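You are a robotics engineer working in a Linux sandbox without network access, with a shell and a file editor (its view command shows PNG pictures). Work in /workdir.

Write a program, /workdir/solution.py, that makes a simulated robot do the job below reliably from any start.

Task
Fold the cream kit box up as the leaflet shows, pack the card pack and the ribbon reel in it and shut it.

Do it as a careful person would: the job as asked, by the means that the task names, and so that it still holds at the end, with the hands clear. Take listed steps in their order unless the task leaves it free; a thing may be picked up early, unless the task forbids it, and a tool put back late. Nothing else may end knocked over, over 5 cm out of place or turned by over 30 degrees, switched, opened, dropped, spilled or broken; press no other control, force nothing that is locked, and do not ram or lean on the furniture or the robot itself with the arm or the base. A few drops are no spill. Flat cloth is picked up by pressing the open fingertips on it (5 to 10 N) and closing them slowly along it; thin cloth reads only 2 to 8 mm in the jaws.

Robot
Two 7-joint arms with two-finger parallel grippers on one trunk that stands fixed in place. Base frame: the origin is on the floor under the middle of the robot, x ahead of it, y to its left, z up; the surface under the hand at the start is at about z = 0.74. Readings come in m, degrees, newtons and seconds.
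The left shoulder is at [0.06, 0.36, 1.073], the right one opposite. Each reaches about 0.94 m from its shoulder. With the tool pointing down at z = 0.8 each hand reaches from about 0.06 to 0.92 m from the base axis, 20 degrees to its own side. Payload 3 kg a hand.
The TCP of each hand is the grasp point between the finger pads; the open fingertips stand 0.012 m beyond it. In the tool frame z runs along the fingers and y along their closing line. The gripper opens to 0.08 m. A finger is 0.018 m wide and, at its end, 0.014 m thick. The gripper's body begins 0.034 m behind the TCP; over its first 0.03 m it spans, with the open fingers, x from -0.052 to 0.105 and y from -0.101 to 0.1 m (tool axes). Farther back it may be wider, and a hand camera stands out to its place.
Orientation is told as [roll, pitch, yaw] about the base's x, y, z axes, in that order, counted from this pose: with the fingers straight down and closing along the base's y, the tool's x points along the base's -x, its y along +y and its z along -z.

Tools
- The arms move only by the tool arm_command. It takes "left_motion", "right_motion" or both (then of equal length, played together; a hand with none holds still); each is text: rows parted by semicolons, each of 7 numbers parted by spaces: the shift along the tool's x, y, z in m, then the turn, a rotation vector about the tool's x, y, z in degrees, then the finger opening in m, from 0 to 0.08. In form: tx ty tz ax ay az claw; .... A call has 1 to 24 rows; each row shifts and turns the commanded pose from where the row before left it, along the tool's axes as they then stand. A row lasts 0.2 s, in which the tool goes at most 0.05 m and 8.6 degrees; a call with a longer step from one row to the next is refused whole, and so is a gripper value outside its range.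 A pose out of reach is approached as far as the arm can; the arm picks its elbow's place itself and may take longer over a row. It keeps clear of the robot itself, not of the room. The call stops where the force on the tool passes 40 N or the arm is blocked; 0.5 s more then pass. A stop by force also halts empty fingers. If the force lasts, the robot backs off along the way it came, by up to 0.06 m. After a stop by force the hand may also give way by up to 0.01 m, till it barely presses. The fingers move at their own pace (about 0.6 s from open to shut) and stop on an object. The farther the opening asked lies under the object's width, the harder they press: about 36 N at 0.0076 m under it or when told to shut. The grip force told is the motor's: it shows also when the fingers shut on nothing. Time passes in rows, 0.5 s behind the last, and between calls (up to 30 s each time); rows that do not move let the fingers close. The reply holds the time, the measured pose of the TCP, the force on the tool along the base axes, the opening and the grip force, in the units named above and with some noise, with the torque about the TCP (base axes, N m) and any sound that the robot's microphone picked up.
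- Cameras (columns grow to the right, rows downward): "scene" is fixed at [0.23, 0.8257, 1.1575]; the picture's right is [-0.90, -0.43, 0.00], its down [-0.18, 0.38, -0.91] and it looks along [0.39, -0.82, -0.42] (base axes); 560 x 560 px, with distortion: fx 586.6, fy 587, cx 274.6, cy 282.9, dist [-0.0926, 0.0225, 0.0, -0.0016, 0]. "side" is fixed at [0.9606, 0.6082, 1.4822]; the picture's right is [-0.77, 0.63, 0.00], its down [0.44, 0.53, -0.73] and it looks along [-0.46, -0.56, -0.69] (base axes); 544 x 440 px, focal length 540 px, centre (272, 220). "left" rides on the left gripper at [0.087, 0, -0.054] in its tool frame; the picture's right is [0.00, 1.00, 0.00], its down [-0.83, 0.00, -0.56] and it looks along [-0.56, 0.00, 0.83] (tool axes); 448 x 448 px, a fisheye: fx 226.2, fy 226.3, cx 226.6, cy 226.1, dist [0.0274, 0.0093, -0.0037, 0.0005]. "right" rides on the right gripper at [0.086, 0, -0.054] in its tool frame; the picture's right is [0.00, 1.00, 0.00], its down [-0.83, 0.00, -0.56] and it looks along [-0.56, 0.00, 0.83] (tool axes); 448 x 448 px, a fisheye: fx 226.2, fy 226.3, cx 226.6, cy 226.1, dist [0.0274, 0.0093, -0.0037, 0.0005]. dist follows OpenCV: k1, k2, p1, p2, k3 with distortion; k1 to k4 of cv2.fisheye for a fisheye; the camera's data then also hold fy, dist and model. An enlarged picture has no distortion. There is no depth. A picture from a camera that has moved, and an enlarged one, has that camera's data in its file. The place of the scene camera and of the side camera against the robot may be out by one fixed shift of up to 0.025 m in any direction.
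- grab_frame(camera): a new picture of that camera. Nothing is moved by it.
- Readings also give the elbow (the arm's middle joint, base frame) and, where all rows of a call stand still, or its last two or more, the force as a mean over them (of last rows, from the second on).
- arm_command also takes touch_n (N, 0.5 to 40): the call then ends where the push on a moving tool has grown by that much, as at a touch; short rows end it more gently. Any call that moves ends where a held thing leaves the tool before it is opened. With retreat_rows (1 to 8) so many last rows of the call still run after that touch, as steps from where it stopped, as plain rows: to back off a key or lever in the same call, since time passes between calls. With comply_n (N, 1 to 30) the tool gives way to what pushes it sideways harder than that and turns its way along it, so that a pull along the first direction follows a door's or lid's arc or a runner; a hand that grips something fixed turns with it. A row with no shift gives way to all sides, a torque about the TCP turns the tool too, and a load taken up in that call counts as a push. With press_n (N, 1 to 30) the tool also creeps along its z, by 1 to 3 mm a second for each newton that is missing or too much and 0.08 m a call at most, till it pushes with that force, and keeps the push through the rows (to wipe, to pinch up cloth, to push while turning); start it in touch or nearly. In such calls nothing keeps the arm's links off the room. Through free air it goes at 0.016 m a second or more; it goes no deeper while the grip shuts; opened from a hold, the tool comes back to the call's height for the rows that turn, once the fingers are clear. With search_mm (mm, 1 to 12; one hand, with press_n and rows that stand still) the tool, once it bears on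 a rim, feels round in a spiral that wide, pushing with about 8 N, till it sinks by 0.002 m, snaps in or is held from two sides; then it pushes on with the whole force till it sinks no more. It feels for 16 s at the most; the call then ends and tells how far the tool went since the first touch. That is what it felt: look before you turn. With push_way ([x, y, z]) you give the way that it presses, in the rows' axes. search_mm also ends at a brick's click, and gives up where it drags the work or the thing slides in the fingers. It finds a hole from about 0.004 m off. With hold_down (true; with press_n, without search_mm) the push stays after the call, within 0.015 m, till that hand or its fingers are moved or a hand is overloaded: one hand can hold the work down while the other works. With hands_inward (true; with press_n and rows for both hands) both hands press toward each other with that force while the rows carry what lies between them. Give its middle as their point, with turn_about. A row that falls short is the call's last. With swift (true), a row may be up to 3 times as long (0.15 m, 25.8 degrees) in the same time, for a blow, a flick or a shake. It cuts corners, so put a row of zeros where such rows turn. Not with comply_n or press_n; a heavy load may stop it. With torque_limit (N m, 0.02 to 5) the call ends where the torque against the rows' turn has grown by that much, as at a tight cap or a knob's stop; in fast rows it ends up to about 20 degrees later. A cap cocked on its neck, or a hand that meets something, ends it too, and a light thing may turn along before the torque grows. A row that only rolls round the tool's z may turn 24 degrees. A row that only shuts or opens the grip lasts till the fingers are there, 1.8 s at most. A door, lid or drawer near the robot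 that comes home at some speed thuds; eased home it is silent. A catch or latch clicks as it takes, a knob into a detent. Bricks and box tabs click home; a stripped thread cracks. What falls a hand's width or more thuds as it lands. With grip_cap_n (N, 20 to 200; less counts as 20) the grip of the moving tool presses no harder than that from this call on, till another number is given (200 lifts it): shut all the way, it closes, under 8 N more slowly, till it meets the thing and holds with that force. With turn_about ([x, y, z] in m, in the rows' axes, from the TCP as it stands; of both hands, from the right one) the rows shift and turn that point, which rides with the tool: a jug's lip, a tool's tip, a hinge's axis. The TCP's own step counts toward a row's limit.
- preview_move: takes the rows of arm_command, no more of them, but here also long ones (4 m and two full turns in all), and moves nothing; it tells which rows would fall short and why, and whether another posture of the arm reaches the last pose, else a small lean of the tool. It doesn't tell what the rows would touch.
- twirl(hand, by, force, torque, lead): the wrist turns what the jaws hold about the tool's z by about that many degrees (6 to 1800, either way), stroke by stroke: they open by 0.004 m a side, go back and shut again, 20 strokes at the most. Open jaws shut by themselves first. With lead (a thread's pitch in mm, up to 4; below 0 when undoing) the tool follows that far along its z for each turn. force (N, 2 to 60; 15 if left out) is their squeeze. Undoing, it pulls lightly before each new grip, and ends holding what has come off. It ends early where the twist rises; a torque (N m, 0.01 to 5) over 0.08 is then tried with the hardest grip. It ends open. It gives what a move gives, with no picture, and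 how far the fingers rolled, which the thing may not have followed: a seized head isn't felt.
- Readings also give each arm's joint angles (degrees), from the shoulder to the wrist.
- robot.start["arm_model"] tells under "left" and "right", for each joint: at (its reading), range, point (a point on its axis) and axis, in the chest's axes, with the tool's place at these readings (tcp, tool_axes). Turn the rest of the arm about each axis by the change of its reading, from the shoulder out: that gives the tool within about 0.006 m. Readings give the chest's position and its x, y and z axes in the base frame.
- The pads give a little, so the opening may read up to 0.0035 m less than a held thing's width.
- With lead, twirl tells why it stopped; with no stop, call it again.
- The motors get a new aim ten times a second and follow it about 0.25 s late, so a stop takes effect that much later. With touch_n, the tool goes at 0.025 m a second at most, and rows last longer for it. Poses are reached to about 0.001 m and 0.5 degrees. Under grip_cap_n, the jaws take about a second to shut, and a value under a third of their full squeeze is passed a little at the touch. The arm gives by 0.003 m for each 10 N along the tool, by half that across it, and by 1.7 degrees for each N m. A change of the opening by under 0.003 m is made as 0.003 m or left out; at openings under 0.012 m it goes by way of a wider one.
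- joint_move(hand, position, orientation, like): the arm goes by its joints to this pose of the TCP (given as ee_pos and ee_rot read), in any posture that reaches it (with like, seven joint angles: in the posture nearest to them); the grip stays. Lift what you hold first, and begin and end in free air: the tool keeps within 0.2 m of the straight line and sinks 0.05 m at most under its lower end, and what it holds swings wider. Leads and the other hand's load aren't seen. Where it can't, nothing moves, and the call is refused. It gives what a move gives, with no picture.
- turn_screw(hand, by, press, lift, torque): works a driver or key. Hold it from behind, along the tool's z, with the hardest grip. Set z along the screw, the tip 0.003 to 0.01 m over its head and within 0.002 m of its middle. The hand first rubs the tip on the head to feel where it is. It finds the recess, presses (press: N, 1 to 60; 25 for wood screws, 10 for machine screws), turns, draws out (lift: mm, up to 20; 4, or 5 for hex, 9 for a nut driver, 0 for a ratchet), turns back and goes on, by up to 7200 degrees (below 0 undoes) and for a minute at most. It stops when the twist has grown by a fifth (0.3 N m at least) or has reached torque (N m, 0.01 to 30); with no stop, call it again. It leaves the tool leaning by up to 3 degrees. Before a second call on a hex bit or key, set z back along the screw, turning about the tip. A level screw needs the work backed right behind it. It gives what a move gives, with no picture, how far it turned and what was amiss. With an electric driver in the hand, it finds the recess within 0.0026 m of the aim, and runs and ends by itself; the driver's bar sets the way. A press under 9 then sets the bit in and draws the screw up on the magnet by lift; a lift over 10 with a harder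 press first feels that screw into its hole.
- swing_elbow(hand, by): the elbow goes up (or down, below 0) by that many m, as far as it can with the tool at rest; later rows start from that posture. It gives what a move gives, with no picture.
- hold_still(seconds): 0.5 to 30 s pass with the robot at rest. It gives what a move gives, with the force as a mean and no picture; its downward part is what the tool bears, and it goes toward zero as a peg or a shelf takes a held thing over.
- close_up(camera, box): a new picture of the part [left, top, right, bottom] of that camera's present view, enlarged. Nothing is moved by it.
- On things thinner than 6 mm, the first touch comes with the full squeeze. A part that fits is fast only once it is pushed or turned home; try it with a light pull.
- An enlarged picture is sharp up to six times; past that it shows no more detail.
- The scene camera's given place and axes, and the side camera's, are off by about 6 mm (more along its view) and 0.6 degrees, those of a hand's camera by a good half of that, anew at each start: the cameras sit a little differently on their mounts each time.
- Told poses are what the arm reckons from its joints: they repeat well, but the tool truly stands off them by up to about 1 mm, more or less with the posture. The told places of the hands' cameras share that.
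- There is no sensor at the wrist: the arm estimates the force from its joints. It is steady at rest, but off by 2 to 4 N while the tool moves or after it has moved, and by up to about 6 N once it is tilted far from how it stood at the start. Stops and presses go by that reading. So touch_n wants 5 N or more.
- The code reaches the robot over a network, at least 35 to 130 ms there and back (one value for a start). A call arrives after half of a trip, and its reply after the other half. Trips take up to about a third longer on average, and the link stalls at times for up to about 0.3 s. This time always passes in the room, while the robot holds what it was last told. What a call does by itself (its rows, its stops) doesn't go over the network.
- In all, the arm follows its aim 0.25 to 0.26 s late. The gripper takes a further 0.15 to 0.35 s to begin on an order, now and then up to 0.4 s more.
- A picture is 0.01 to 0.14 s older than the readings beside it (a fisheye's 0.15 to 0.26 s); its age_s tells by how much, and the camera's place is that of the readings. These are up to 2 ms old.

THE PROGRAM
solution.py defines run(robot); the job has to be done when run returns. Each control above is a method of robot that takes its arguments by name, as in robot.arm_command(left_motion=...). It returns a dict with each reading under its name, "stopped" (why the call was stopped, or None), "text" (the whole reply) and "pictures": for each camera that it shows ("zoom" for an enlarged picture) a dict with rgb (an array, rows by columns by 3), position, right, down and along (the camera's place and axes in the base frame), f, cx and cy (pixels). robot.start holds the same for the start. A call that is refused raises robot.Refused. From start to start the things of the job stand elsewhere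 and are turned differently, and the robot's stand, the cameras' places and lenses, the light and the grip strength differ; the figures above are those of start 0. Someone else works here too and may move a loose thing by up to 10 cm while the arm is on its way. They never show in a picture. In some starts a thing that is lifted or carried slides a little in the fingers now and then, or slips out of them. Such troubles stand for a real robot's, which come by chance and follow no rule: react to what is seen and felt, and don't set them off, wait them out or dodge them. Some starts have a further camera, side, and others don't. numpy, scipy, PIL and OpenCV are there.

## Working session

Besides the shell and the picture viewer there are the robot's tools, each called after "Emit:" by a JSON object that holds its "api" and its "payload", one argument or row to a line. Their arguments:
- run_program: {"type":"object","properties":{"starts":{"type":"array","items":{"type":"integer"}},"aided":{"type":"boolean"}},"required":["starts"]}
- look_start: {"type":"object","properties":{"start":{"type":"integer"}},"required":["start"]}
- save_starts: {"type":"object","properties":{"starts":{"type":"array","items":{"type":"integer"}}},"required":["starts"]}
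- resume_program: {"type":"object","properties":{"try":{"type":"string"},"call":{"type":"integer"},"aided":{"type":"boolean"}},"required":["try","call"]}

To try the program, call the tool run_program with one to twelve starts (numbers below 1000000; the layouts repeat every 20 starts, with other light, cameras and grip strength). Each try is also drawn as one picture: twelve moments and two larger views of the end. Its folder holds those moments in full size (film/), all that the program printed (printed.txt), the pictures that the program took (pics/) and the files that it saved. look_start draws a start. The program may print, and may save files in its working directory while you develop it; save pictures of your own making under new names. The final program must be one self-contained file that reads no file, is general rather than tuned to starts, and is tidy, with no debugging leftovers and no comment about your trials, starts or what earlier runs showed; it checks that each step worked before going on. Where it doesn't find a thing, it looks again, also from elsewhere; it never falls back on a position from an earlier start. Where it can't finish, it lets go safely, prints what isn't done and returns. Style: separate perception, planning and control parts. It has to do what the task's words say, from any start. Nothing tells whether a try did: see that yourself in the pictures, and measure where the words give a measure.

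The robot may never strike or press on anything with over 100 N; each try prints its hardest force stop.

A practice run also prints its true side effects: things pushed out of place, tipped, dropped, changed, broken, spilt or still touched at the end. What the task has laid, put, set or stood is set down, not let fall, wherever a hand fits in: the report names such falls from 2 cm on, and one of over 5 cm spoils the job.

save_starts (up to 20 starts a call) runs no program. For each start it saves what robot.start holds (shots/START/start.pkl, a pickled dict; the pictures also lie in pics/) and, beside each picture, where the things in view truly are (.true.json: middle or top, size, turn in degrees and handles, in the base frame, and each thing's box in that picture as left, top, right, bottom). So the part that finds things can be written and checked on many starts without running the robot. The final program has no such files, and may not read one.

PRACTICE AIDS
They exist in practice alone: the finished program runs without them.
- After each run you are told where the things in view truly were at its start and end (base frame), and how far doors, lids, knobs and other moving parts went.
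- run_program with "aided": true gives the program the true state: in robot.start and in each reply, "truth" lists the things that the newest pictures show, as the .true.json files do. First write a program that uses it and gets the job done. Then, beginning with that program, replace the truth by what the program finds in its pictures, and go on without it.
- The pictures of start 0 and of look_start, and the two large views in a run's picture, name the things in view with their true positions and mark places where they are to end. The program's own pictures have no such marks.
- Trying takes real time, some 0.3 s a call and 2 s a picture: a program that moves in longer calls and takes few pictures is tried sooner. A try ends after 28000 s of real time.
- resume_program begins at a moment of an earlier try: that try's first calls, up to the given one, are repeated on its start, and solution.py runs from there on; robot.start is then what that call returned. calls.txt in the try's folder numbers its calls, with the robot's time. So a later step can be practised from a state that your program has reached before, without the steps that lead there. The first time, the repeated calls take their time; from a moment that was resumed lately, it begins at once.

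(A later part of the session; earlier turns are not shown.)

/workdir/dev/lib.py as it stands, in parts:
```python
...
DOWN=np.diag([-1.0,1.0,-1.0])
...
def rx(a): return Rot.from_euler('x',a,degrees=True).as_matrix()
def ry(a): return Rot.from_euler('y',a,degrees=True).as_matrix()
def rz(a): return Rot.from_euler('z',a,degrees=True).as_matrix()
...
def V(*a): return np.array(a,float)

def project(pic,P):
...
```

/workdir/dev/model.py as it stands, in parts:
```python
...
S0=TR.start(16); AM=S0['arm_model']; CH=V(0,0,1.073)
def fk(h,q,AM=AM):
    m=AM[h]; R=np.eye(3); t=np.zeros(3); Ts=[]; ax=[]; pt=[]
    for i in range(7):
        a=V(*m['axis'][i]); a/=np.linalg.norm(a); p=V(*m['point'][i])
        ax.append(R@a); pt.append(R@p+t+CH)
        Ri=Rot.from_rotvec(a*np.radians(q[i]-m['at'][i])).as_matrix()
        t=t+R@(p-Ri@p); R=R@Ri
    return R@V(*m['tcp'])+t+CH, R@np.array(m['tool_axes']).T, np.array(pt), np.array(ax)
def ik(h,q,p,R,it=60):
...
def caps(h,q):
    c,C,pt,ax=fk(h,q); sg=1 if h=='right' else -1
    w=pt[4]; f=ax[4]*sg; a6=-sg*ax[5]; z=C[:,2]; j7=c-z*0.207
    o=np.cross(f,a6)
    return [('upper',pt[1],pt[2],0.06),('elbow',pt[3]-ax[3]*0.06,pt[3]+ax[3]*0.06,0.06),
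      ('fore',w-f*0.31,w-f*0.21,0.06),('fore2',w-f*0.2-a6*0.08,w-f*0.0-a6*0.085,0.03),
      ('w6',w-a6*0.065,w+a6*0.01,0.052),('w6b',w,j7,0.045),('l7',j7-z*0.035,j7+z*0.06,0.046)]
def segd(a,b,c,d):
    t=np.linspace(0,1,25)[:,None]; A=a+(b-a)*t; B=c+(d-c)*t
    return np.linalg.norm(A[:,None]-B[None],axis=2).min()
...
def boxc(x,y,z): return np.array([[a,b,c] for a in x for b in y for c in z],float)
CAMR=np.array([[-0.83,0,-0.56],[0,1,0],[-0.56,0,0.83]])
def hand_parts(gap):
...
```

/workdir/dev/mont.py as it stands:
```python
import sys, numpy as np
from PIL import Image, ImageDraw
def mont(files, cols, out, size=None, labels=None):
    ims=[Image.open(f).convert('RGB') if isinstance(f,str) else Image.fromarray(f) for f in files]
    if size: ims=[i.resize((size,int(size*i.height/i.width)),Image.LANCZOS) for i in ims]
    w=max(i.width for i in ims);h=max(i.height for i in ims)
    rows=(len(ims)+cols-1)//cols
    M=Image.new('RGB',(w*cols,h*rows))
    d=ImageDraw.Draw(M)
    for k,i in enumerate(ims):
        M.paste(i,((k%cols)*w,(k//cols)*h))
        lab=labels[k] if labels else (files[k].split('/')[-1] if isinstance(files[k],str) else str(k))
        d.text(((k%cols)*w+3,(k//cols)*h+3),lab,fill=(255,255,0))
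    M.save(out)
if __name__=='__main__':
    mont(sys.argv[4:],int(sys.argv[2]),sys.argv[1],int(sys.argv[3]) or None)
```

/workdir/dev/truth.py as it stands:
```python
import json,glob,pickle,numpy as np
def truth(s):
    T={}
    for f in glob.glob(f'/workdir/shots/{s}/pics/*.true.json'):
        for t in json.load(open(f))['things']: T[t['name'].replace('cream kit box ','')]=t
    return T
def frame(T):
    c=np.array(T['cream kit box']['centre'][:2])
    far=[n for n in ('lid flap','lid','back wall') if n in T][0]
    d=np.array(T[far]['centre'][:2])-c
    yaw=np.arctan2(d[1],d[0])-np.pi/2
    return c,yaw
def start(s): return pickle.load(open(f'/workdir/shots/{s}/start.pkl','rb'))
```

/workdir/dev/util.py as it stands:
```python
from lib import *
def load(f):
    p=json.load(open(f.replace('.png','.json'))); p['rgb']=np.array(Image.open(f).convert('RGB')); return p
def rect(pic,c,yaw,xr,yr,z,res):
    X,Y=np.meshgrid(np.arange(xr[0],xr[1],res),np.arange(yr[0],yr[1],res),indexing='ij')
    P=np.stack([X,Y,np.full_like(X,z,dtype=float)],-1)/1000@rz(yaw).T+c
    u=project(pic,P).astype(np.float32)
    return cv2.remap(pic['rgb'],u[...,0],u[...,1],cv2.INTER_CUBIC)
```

```bash
cd /workdir/dev; cat >> model.py <<'E'

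def sym(h): return h+[(-x,y) for x,y in h[::-1]]
PANELS={
 'base':(None,None,None,sym([(86.5,-66.5),(86.5,66.5)])),
 'front':('base',(0,-66.5),(-1,0),sym([(86.5,-66.5),(88,-73),(88,-119.5)])),
 'top':('front',(0,-119.5),(-1,0),sym([(84,-119.5),(84,-126.5)])),
 'inner':('top',(0,-126.5),(-1,0),sym([(83.7,-126.5),(81,-177.5),(65.5,-177.5),(63.5,-180.5),(31.5,-180.5),(29.5,-177.5)])),
 'back':('base',(0,66.5),(1,0),sym([(86.5,66.5),(86.5,119.6)])),
 'lid':('back',(0,119.6),(1,0),sym([(82.5,119.6),(82.5,242.7)])),
 'flap':('lid',(0,242.7),(1,0),sym([(77,242.7),(65.3,287)]))}
for n,s in (('L',-1),('R',1)):
    f=lambda h:[(s*x,y) for x,y in h]
    PANELS['side'+n]=('base',(s*86.5,0),(0,-s),f([(86.5,-63.5),(139.5,-63.5),(139.5,63.5),(86.5,63.5)]))
    PANELS['earF'+n]=('side'+n,(0,-63.3),(-1,0),f([(89.5,-63.5),(137.3,-63.5),(137.3,-103),(128,-123),(89.5,-123)]))
    PANELS['earB'+n]=('side'+n,(0,63.3),(1,0),f([(89.5,63.5),(137.3,63.5),(137.3,103),(128,123),(89.5,123)]))
    PANELS['wing'+n]=('lid',(s*82,0),(0,-s),f([(82.5,125.5),(90.5,127.5),(100,133.5),(108.5,143),(118,158),(126.5,175),(126.5,219),(82.5,236)]))
def ptf(n,ang):
    par,pv,ax,_=PANELS[n]
    if par is None: return np.eye(3),np.zeros(3)
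    R0,t0=ptf(par,ang); R=Rot.from_rotvec(V(*ax,0)*np.radians(ang.get(n,0))).as_matrix(); p=V(*pv,1.5)
    return R0@R,t0+R0@(p-R@p)
def ppoly(n,ang,z=3):
    R,t=ptf(n,ang); P=np.array(PANELS[n][3],float); return np.c_[P,np.full(len(P),z)]@R.T+t
def draw_box(pic,im,c,yaw,ang={},col=(0,0,255)):
    for n in PANELS:
        P=ppoly(n,ang); P=np.vstack([P[i]+(P[(i+1)%len(P)]-P[i])*np.linspace(0,1,8)[:,None] for i in range(len(P))])
        cv2.polylines(im,[(project(pic,P/1000@rz(yaw).T+c)*16).astype(np.int32)],True,col,1,cv2.LINE_AA,4)
def up(p,k):
    p=dict(p); p['rgb']=cv2.resize(p['rgb'],None,fx=k,fy=k,interpolation=cv2.INTER_CUBIC)
    for a in ('f','fy'):
        if a in p: p[a]*=k
    for a in ('cx','cy'): p[a]=(p[a]+0.5)*k-0.5
    return p
E
python3 - <<'E'
from model import *
from mont import mont
from scipy.optimize import least_squares
d='../runs/003_start16/pics/'
c=V(0.537,0.017,0.74); yaw=4.02
# corners picked in 012 (scene) and 013 (side)
pk={'012':[((126.5,219),(6,441)),((-126.5,219),(487,540)),((-126.5,175),(501,480)),((-128,123),(526,415)),((-89.5,123),(454,405)),((128,123),(87,339)),((-128,-123),(533,152))],
    '013':[((126.5,219),(1038-560,297)),((-126.5,219),(684-560,206)),((65.3,287),(977-560,210)),((128,123),(1004-560,397)),((-128,123),(637-560,295)),((89.5,123),(944-560,380))]}
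ims=[]
for k,k2 in (('012','017'),('013','018')):
    p=load(d+k+'_zoom.png'); P=np.array([[*a,3] for a,b in pk[k]])/1000@rz(yaw).T+c; U=np.array([b for a,b in pk[k]])
    def adj(p,x):
        q=dict(p); R=Rot.from_rotvec(x[3:]).as_matrix(); q['position']=V(*p['position'])+x[:3]
        for a in ('right','down','along'): q[a]=R@V(*p[a])
        return q
    r=least_squares(lambda x:np.r_[(project(adj(p,x),P)-U).ravel(),x[:3]/0.02,x[3:]/0.01],np.zeros(6)); print(r.x*1000,r.fun)
    for kk,R,gap in ((k,DOWN,0),(k2,rz(90)@DOWN,0.04)):
        q=up(adj(load(d+kk+'_zoom.png'),r.x),1.6); im=q['rgb'].copy()
        Rw=rz(yaw)@R; tcp=c+rz(yaw)@V(0,0.150,0.072)
        for n,pp in hand_parts(gap).items():
            u=project(q,pp/1000@Rw.T+tcp); cv2.polylines(im,[cv2.convexHull((u*16).astype(np.int32))],True,(0,255,0),1,cv2.LINE_AA,4)
        draw_box(q,im,c,yaw); ims.append(im)
mont(ims,2,'m.png')
E
```

```text
[  91.5   -9.4   63.6  106.5   93.1 -112.4] [  7.7  11.1   6.3   2.5   1.4  -2.6 -11.3  -6.2  -7.5  -8.3 -10.5  -7.4  15.3  12.2   4.6  -0.5   3.2  10.6   9.3 -11.2]
[ -3.8   0.7 -31.1   4.6   2.4  -4.1] [-0.8 -1.1  4.3 -0.5 -1.8 -0.2 -0.1  0.2 -3.1  0.3  1.6  1.1 -0.2  0.  -1.6  0.5  0.2 -0.4]
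```

View /workdir/dev/m.png

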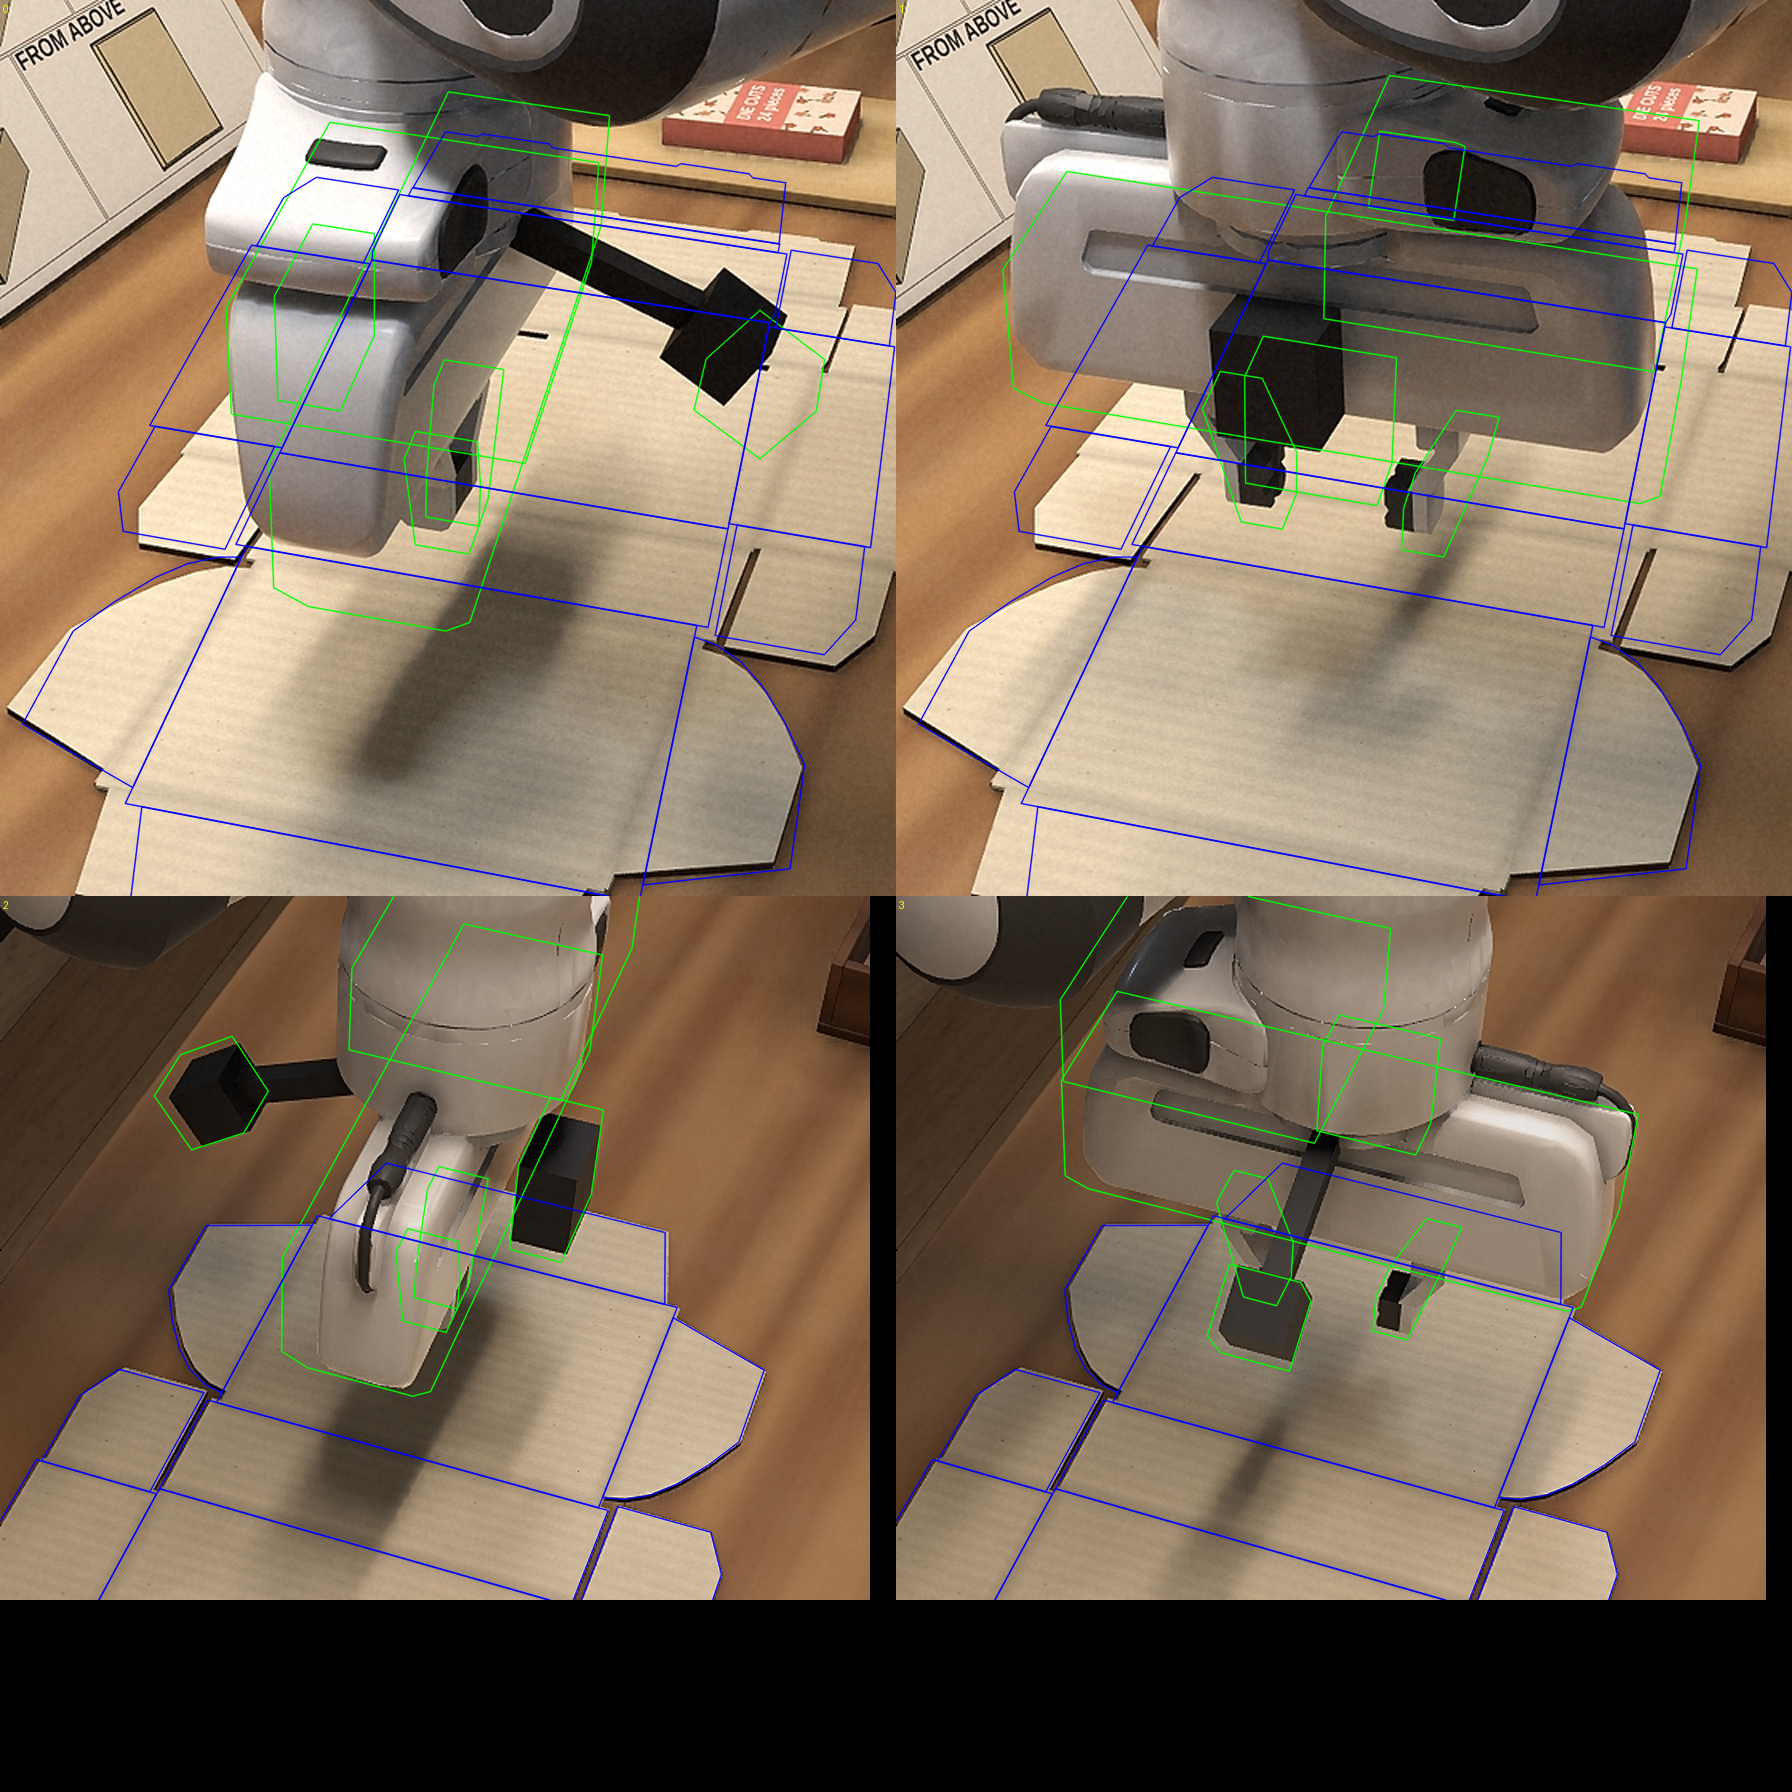

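```bash
cd /workdir/dev; cat > clear.py <<'E'
from model import *
from scipy.spatial import ConvexHull
from functools import lru_cache
def hull(P,d=7):
    H=ConvexHull(P); eq=np.unique(np.round(H.equations,4),axis=0); pts=[P[H.vertices]]
    for s in H.simplices:
        a,b,c=P[s]; n=max(1,int(max(np.linalg.norm(b-a),np.linalg.norm(c-a),np.linalg.norm(c-b))/d))
        pts.append(np.array([a+(b-a)*i/n+(c-a)*j/n for i in range(n+1) for j in range(n+1-i)]))
    pts=np.vstack(pts); _,i=np.unique(np.round(pts/d*1.2),axis=0,return_index=True)
    return eq,np.vstack([P[H.vertices],pts[i]])
@lru_cache(None)
def parts(h,g):
    s=1 if h=='left' else -1
    P={'bar':np.vstack([boxc((-18,18),(-97,97),(-34,)),boxc((-20,20),(-102,102),(-42,-90)),boxc((-32,32),(-20,20),(-92,-100)),boxc((-10,10),(-s*102,),(-120,))]),
       'block':boxc((-52,-32),(-20,20),(-84,-44)),
       'cam':boxc((-13,13),(-13,13),(-26,0))@CAMR+V(87,0,-54),
       'stalk':np.vstack([boxc((85,92),(-5,5),(-62,-72)),boxc((20,27),(-5,5),(-95,-105))]),
       'pilot':np.vstack([boxc((-30,30),(s*88,),(-120,-102)),boxc((-42,42),(-30,30),(-150,-102))])}
    for t in (1,-1):
        P['f%d'%t]=np.vstack([boxc((-9,9),(t*g,t*(g+14)),(12,-6)),boxc((-10,10),(t*(g+12),t*(g+26)),(-34,))])
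    return {n:hull(p,7 if n[0]!='f' else 5) for n,p in P.items()}
def sd(eq,p): return (p@eq[:,:3].T+eq[:,3]).max(1)
def hand_hand(L,R):
    out=[]
    (pl,Rl,gl),(pr,Rr,gr)=L,R
    M=Rl.T@Rr; t=Rl.T@(pr-pl)*1000
    A=parts('left',round(gl*500)); B=parts('right',round(gr*500))
    for b,(eb,qb) in B.items():
        qb=qb@M.T+t
        for a,(ea,qa) in A.items():
            d=sd(ea,qb).min()
            if d<40: d=max(d,sd(eb,(qa-t)@M).min())
            out.append((round(d),a,b))
    return min(out)
def hand_pts(h,H,skip=()):
    p,R,g=H
    return {n:q/1000@R.T+p for n,(e,q) in parts(h,round(g*500)).items() if n[0] not in skip}
def pt_caps(P,C):
    out=[]
    for n,a,b,r in C:
        t=np.clip((P-a)@(b-a)/max((b-a)@(b-a),1e-9),0,1)
        out.append((round(1000*(np.linalg.norm(P-a-t[:,None]*(b-a),axis=1).min()-r)),n))
    return min(out)
@lru_cache(None)
def ppts(n):
    P=np.array(PANELS[n][3],float)
    E=np.vstack([P[i]+(P[(i+1)%len(P)]-P[i])*np.linspace(0,1,2+int(np.linalg.norm(P[(i+1)%len(P)]-P[i])/5))[:,None] for i in range(len(P))])
    G=np.array([(x,y) for x in np.arange(P[:,0].min(),P[:,0].max(),10) for y in np.arange(P[:,1].min(),P[:,1].max(),10) if cv2.pointPolygonTest(P.astype(np.float32),(x,y),False)>0]).reshape(-1,2)
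    Q=np.vstack([E,G]); return np.c_[Q,np.full(len(Q),1.5)]
def hand_card(h,H,c,B,ang,fingers=False):
    p,R,g=H; out=[(99,'','')]
    for n in PANELS:
        Rp,t=ptf(n,ang); Q=ppts(n)@Rp.T+t; Q=Q[Q[:,2]>5]
        if not len(Q): continue
        Q=((Q/1000@B.T+c)-p)@R*1000
        for a,(e,q) in parts(h,round(g*500)).items():
            if a[0]=='f' and not fingers: continue
            out.append((round(sd(e,Q).min()-1.5),a,n))
    for a,P in hand_pts(h,H,'f').items(): out.append((round((P[:,2].min()-0.743)*1000),a,'flat'))
    return min(out)
def arms(ql,qr,L,R):
    cl,cr=caps('left',ql),caps('right',qr)
    o=[min((round(1000*(segd(a[1],a[2],b[1],b[2])-a[3]-b[3])),a[0],b[0]) for a in cl for b in cr)]
    for n,P in hand_pts('left',L,'f').items(): d=pt_caps(P,cr); o.append((d[0],n,d[1]))
    for n,P in hand_pts('right',R,'f').items(): d=pt_caps(P,cl); o.append((d[0],d[1],n))
    return min(o)
def track(h,q,p,R):
    c,C,_,_=fk(h,q); w=Rot.from_matrix(R@C.T).as_rotvec(); n=max(1,int(np.linalg.norm(w)/0.15),int(np.linalg.norm(p-c)/0.04))
    for i in range(1,n+1): q,e=ik(h,q,c+(p-c)*i/n,Rot.from_rotvec(w*i/n).as_matrix()@C)
    return q,e
E
python3 - <<'E'
from clear import *
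import time
c=V(0.537,0.017,0.74);B=rz(4.02)
def P(t,R,off=(0,0,12)): Rw=B@R; return c+B@V(*t)/1000-Rw@V(*off)/1000,Rw
q=S0['right_joint angles']
for a in (P((-170,-150,150),DOWN),P((-152,-35,0),DOWN)): q,e=track('right',q,*a)
print(q,'true',[27.2, 28.4, 13.2, 139.4, -25.4, 14.1, 59.7])
for a in (P((-170,-80,80),DOWN),P((-170,-80,80),ry(4)@rz(-90)@DOWN),P((-134,-42,29),ry(4)@rz(-90)@DOWN)): q,e=track('right',q,*a)
print(q,'true',[59.1, 24.2, -14.4, 137.5, 21.3, 23.5, 111.0])
q=S0['left_joint angles']
for a in (P((75,10,120),rx(-12)@DOWN),P((75,10,3),rx(-12)@DOWN)): q,e=track('left',q,*a)
print(q,'true',[20.7, 43.7, 9.4, 108.1, 8.9, 22.0, 23.1])
q=S0['left_joint angles']
for a in (P((-100,125,120),rx(-25)@rz(90)@DOWN),P((-100,110,6),rx(-25)@rz(90)@DOWN)): q,e=track('left',q,*a)
print(q,'true',[16.1, 25.2, 13.0, 140.9, 98.9, 22.1, 25.2])
t=time.time()
L=P((-97,112,6),rx(-25)@rz(90)@DOWN)+(0,);R=P((-105.5,-26.6,35),rx(4)@DOWN)+(0.08,)
print(hand_hand(L,R),arms(q,[19.4, 26.3, 19.4, 137.8, -7.5, 12.5, 40.3],L,R),time.time()-t)
E
```

```text
[ 25.9  28.4  14.4 139.6 -28.4  14.4  62.2] true [27.2, 28.4, 13.2, 139.4, -25.4, 14.1, 59.7]
[ 51.4  23.5  -7.  138.1  14.4  22.2 117.4] true [59.1, 24.2, -14.4, 137.5, 21.3, 23.5, 111.0]
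[ 20.   43.3   9.9 108.9   9.3  22.3  22.4] true [20.7, 43.7, 9.4, 108.1, 8.9, 22.0, 23.1]
[ 21.2  25.3  12.9 140.7  92.6  14.5  35.4] true [16.1, 25.2, 13.0, 140.9, 98.9, 22.1, 25.2]
(-4, 'stalk', 'bar') (34, 'w6', 'bar') 0.14230799674987793
```

```bash
cd /workdir/dev; python3 - <<'E'
from model import *
from mont import mont
ims=[]
for s in range(20):
    S=TR.start(s); acc=None
    X,Y=np.meshgrid(np.arange(1.1,0.1,-0.004),np.arange(0.75,-0.55,-0.004),indexing='ij')
    P=np.stack([X,Y,np.full_like(X,0.742)],-1)
    im=np.zeros(X.shape+(3,),np.uint8)
    for cam in ('side','scene','right','left'):
        p=S['pictures'][cam]; u=project(p,P).astype(np.float32); h,w=p['rgb'].shape[:2]
        ok=(u[...,0]>2)&(u[...,0]<w-2)&(u[...,1]>2)&(u[...,1]<h-2)&((P-p['position'])@p['along']>0.05)
        if cam in('left','right'): ok&=(u[...,1]<280)&(np.hypot(u[...,0]-224,u[...,1]-224)<235)
        if cam=='left': ok&=Y>-0.05
        r=cv2.remap(p['rgb'],u[...,0],u[...,1],cv2.INTER_LINEAR); im[ok]=r[ok]
    for x in (0.2,0.3,0.4,0.5,0.6,0.7,0.8): cv2.line(im,(0,round((1.1-x)/0.004)),(400,round((1.1-x)/0.004)),(0,255,255) if x==0.5 else (0,90,200),1)
    cv2.line(im,(187,0),(187,300),(0,90,200),1)
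    ims.append(im)
mont(ims,5,'m.png',390)
E
```

```text
(no output)
```

View /workdir/dev/m.png

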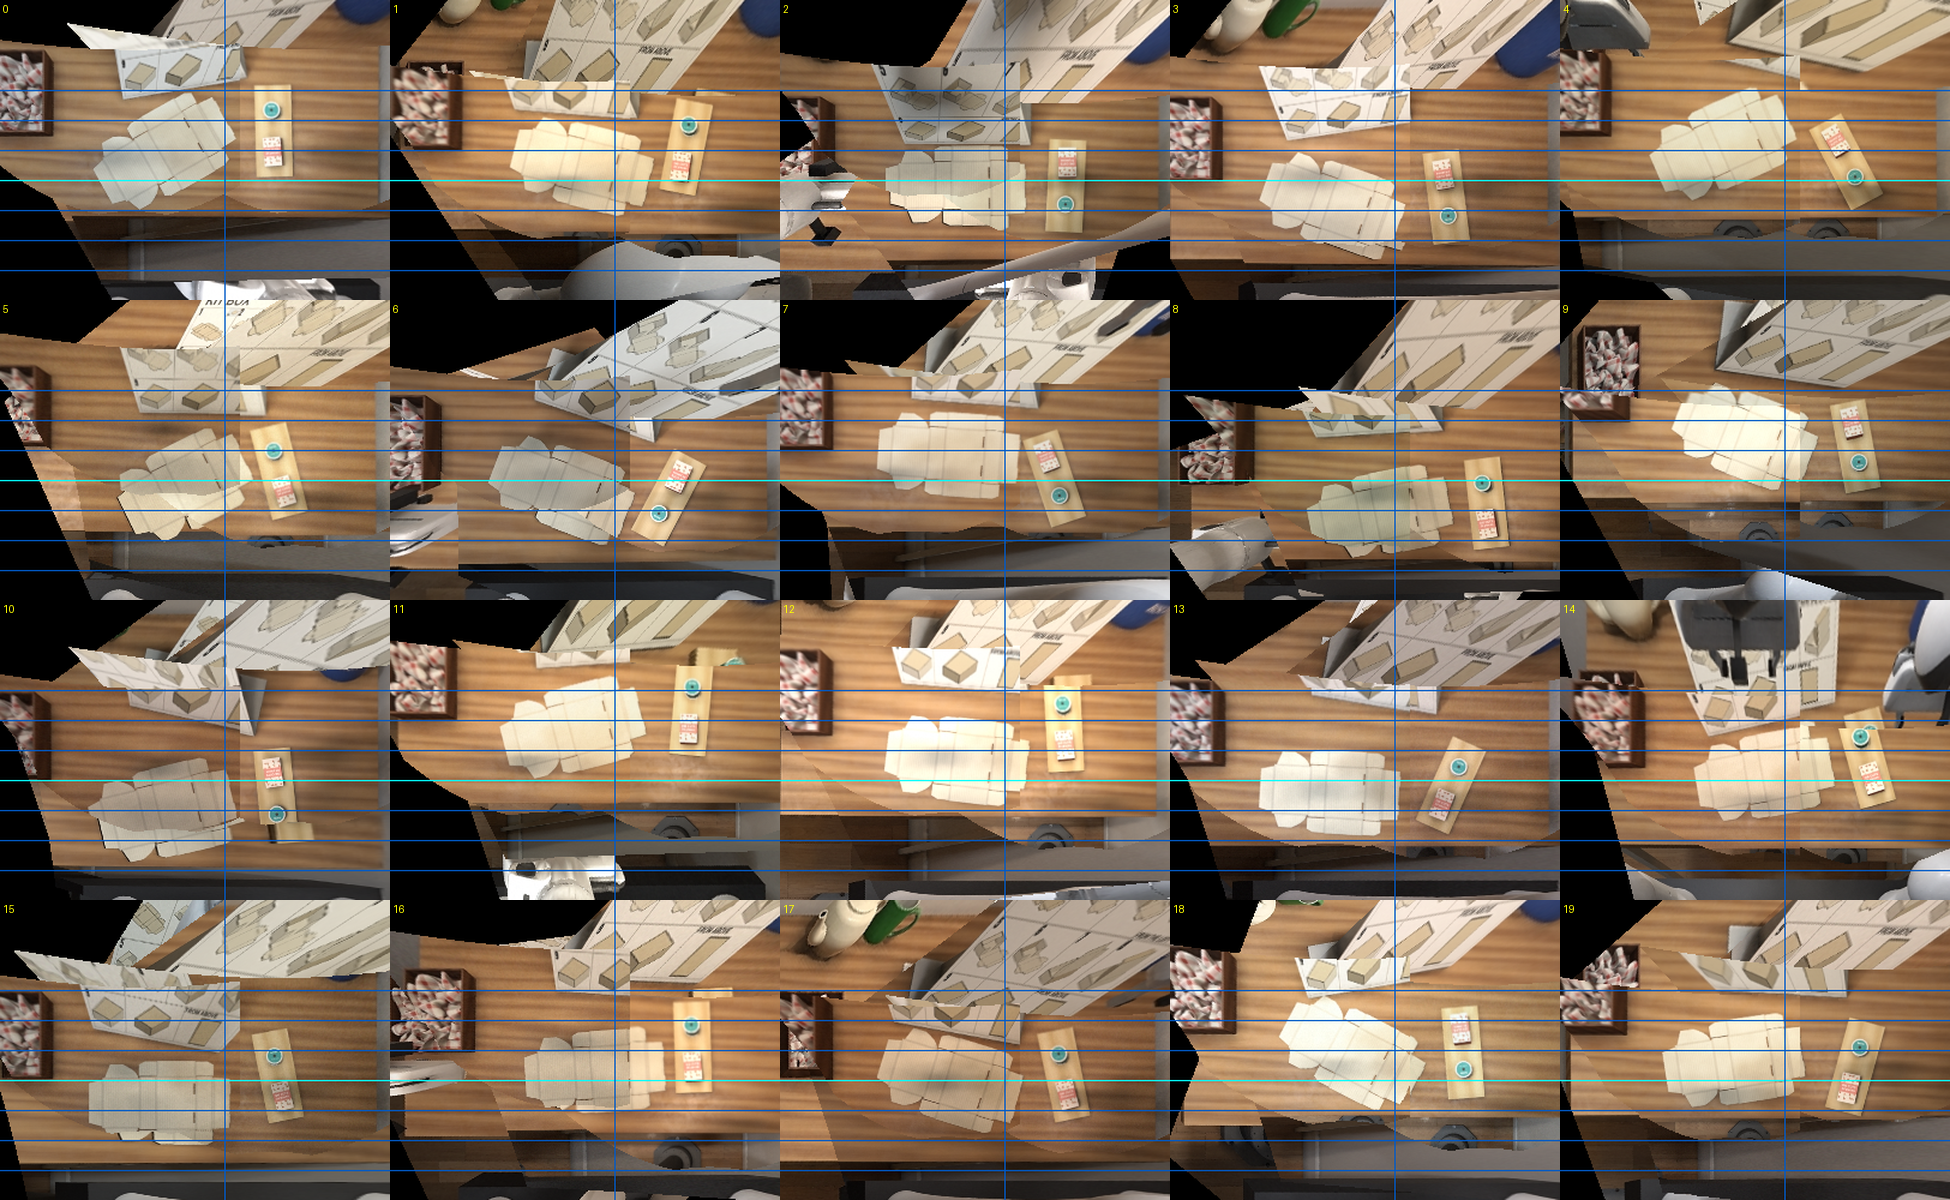

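```bash
cd /workdir/dev; cat >> clear.py <<'E'
HOME={'left':[5.,4,0,117,0,59,5],'right':[5.,4,0,117,0,59,5]}
def ik_az(h,p,R,az,q=None,it=80):
    q=np.array(HOME[h] if q is None else q,float); lo,hi=np.array(AM[h]['range']).T
    want=V(np.cos(np.radians(az)),np.sin(np.radians(az)),0); z=R[:,2]; want=want-z*(want@z); want/=np.linalg.norm(want)
    wt=R.T@want
    c,C,pt,ax=fk(h,q); d=C.T@(pt[4]-c); sg=np.sign(ax[6]@C[:,2])
    q7=q[6]-sg*np.degrees(np.arctan2(d[0]*wt[1]-d[1]*wt[0],d[0]*wt[0]+d[1]*wt[1]))
    q7=(q7+45+180)%360-180-45
    q[6]=q7
    # start with the wrist offset where it is and swing it over
    c,C,pt,ax=fk(h,q)
    for _ in range(it):
        c,C,pt,ax=fk(h,q)
        e=np.r_[p-c,0.3*Rot.from_matrix(R@C.T).as_rotvec()]
        if np.linalg.norm(e)<1e-4: break
        e*=min(1,0.05/np.linalg.norm(e))
        J=np.vstack([np.cross(ax,c-pt).T,0.3*ax.T])[:,:6]
        dq=np.degrees(np.linalg.solve(J.T@J+1e-4*np.eye(6),J.T@e)); q[:6]+=dq*min(1,15/np.abs(dq).max())
    return q,np.linalg.norm(e),round(min((q-lo).min(),(hi-q).min()))
E
python3 - <<'E'
from clear import *
for h,azs in (('left',(150,120,90)),('right',(-150,-120,-90))):
  for p in ((0.3,0.12),(0.5,0.05),(0.5,0.3 if h=='left' else -0.1),(0.68,0.1)):
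    for az in azs:
        q,e,m=ik_az(h,V(*p,0.76),DOWN,az); print(h,p,az,q.round(),round(e,4),m,fk(h,q)[2][3].round(2).tolist())
E
```

```text
left (0.3, 0.12) 150 [ 50.  17.  -0. 163.  20.   0.  30.] 0.0001 11 [0.17, 0.23, 1.35]
left (0.3, 0.12) 120 [ 40.  17.   0. 163. -20.   0.  60.] 0.0 11 [0.19, 0.25, 1.35]
left (0.3, 0.12) 90 [ 15.  20.  17. 158. -60.   6.  90.] 0.0001 16 [0.23, 0.29, 1.34]
left (0.5, 0.05) 150 [ 41.  32.  -5. 127.   7.  21.  30.] 0.0 47 [0.24, 0.21, 1.3]
left (0.5, 0.05) 120 [  6.  36.  25. 125. -36.  26.  60.] 0.0 49 [0.3, 0.3, 1.28]
left (0.5, 0.05) 90 [-41.  82.  76. 121. -96.  72.  90.] 0.05 17 [0.35, 0.51, 1.1]
left (0.5, 0.3) 150 [-14.  25.  16. 144. -30.  13.  30.] 0.0 30 [0.27, 0.39, 1.32]
left (0.5, 0.3) 120 [-64.  53.  60. 138. -81.  45.  60.] 0.0 36 [0.25, 0.58, 1.23]
left (0.5, 0.3) 90 [  7.  29. -12. 138. -93.  -7.  90.] 0.05 26 [0.28, 0.35, 1.31]
left (0.68, 0.1) 150 [ 14.  48.  10.  96. -12.  37.  30.] 0.0 51 [0.34, 0.28, 1.22]
left (0.68, 0.1) 120 [-31.  90.  76.  91. -90.  76.  60.] 0.0034 9 [0.37, 0.45, 1.06]
left (0.68, 0.1) 90 [-40.  65.  67. 102. -89.  54.  90.] 0.05 29 [0.34, 0.49, 1.18]
right (0.3, 0.12) -150 [104.  41. -36. 124.  49.  31.  30.] 0.0 50 [0.04, -0.1, 1.27]
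right (0.3, 0.12) -120 [ 67.  32.  -3. 128.   5.  21.  60.] 0.0 46 [0.16, -0.14, 1.3]
right (0.3, 0.12) -90 [ 32.  37.  27. 125. -38.  26.  90.] 0.0 29 [0.25, -0.2, 1.28]
right (0.5, 0.05) -150 [ 59.  40. -15. 113.  19.  29.  30.] 0.0 59 [0.22, -0.15, 1.26]
right (0.5, 0.05) -120 [ 23.  41.  20. 113. -26.  30.  60.] 0.0001 58 [0.3, -0.23, 1.26]
right (0.5, 0.05) -90 [-20.  74.  68. 108. -83.  64.  90.] 0.05 25 [0.38, -0.39, 1.13]
right (0.5, -0.1) -150 [ 31.  29.  -1. 133.   1.  18.  30.] 0.0 41 [0.25, -0.24, 1.31]
right (0.5, -0.1) -120 [ -3.  35.  29. 130. -42.  24.  60.] 0.0 44 [0.3, -0.33, 1.29]
right (0.5, -0.1) -90 [-41.  66.  67. 127. -89.  57.  90.] 0.0458 29 [0.34, -0.5, 1.17]
right (0.68, 0.1) -150 [ 45.  68. -15.  58.  17.  56.  30.] 0.0 31 [0.3, -0.15, 1.12]
right (0.68, 0.1) -120 [  3.  95.  82.  56. -90.  80.  60.] 0.0039 4 [0.37, -0.26, 1.03]
right (0.68, 0.1) -90 [-20.  83.  77.  78. -93.  70.  90.] 0.05 16 [0.38, -0.39, 1.09]
```

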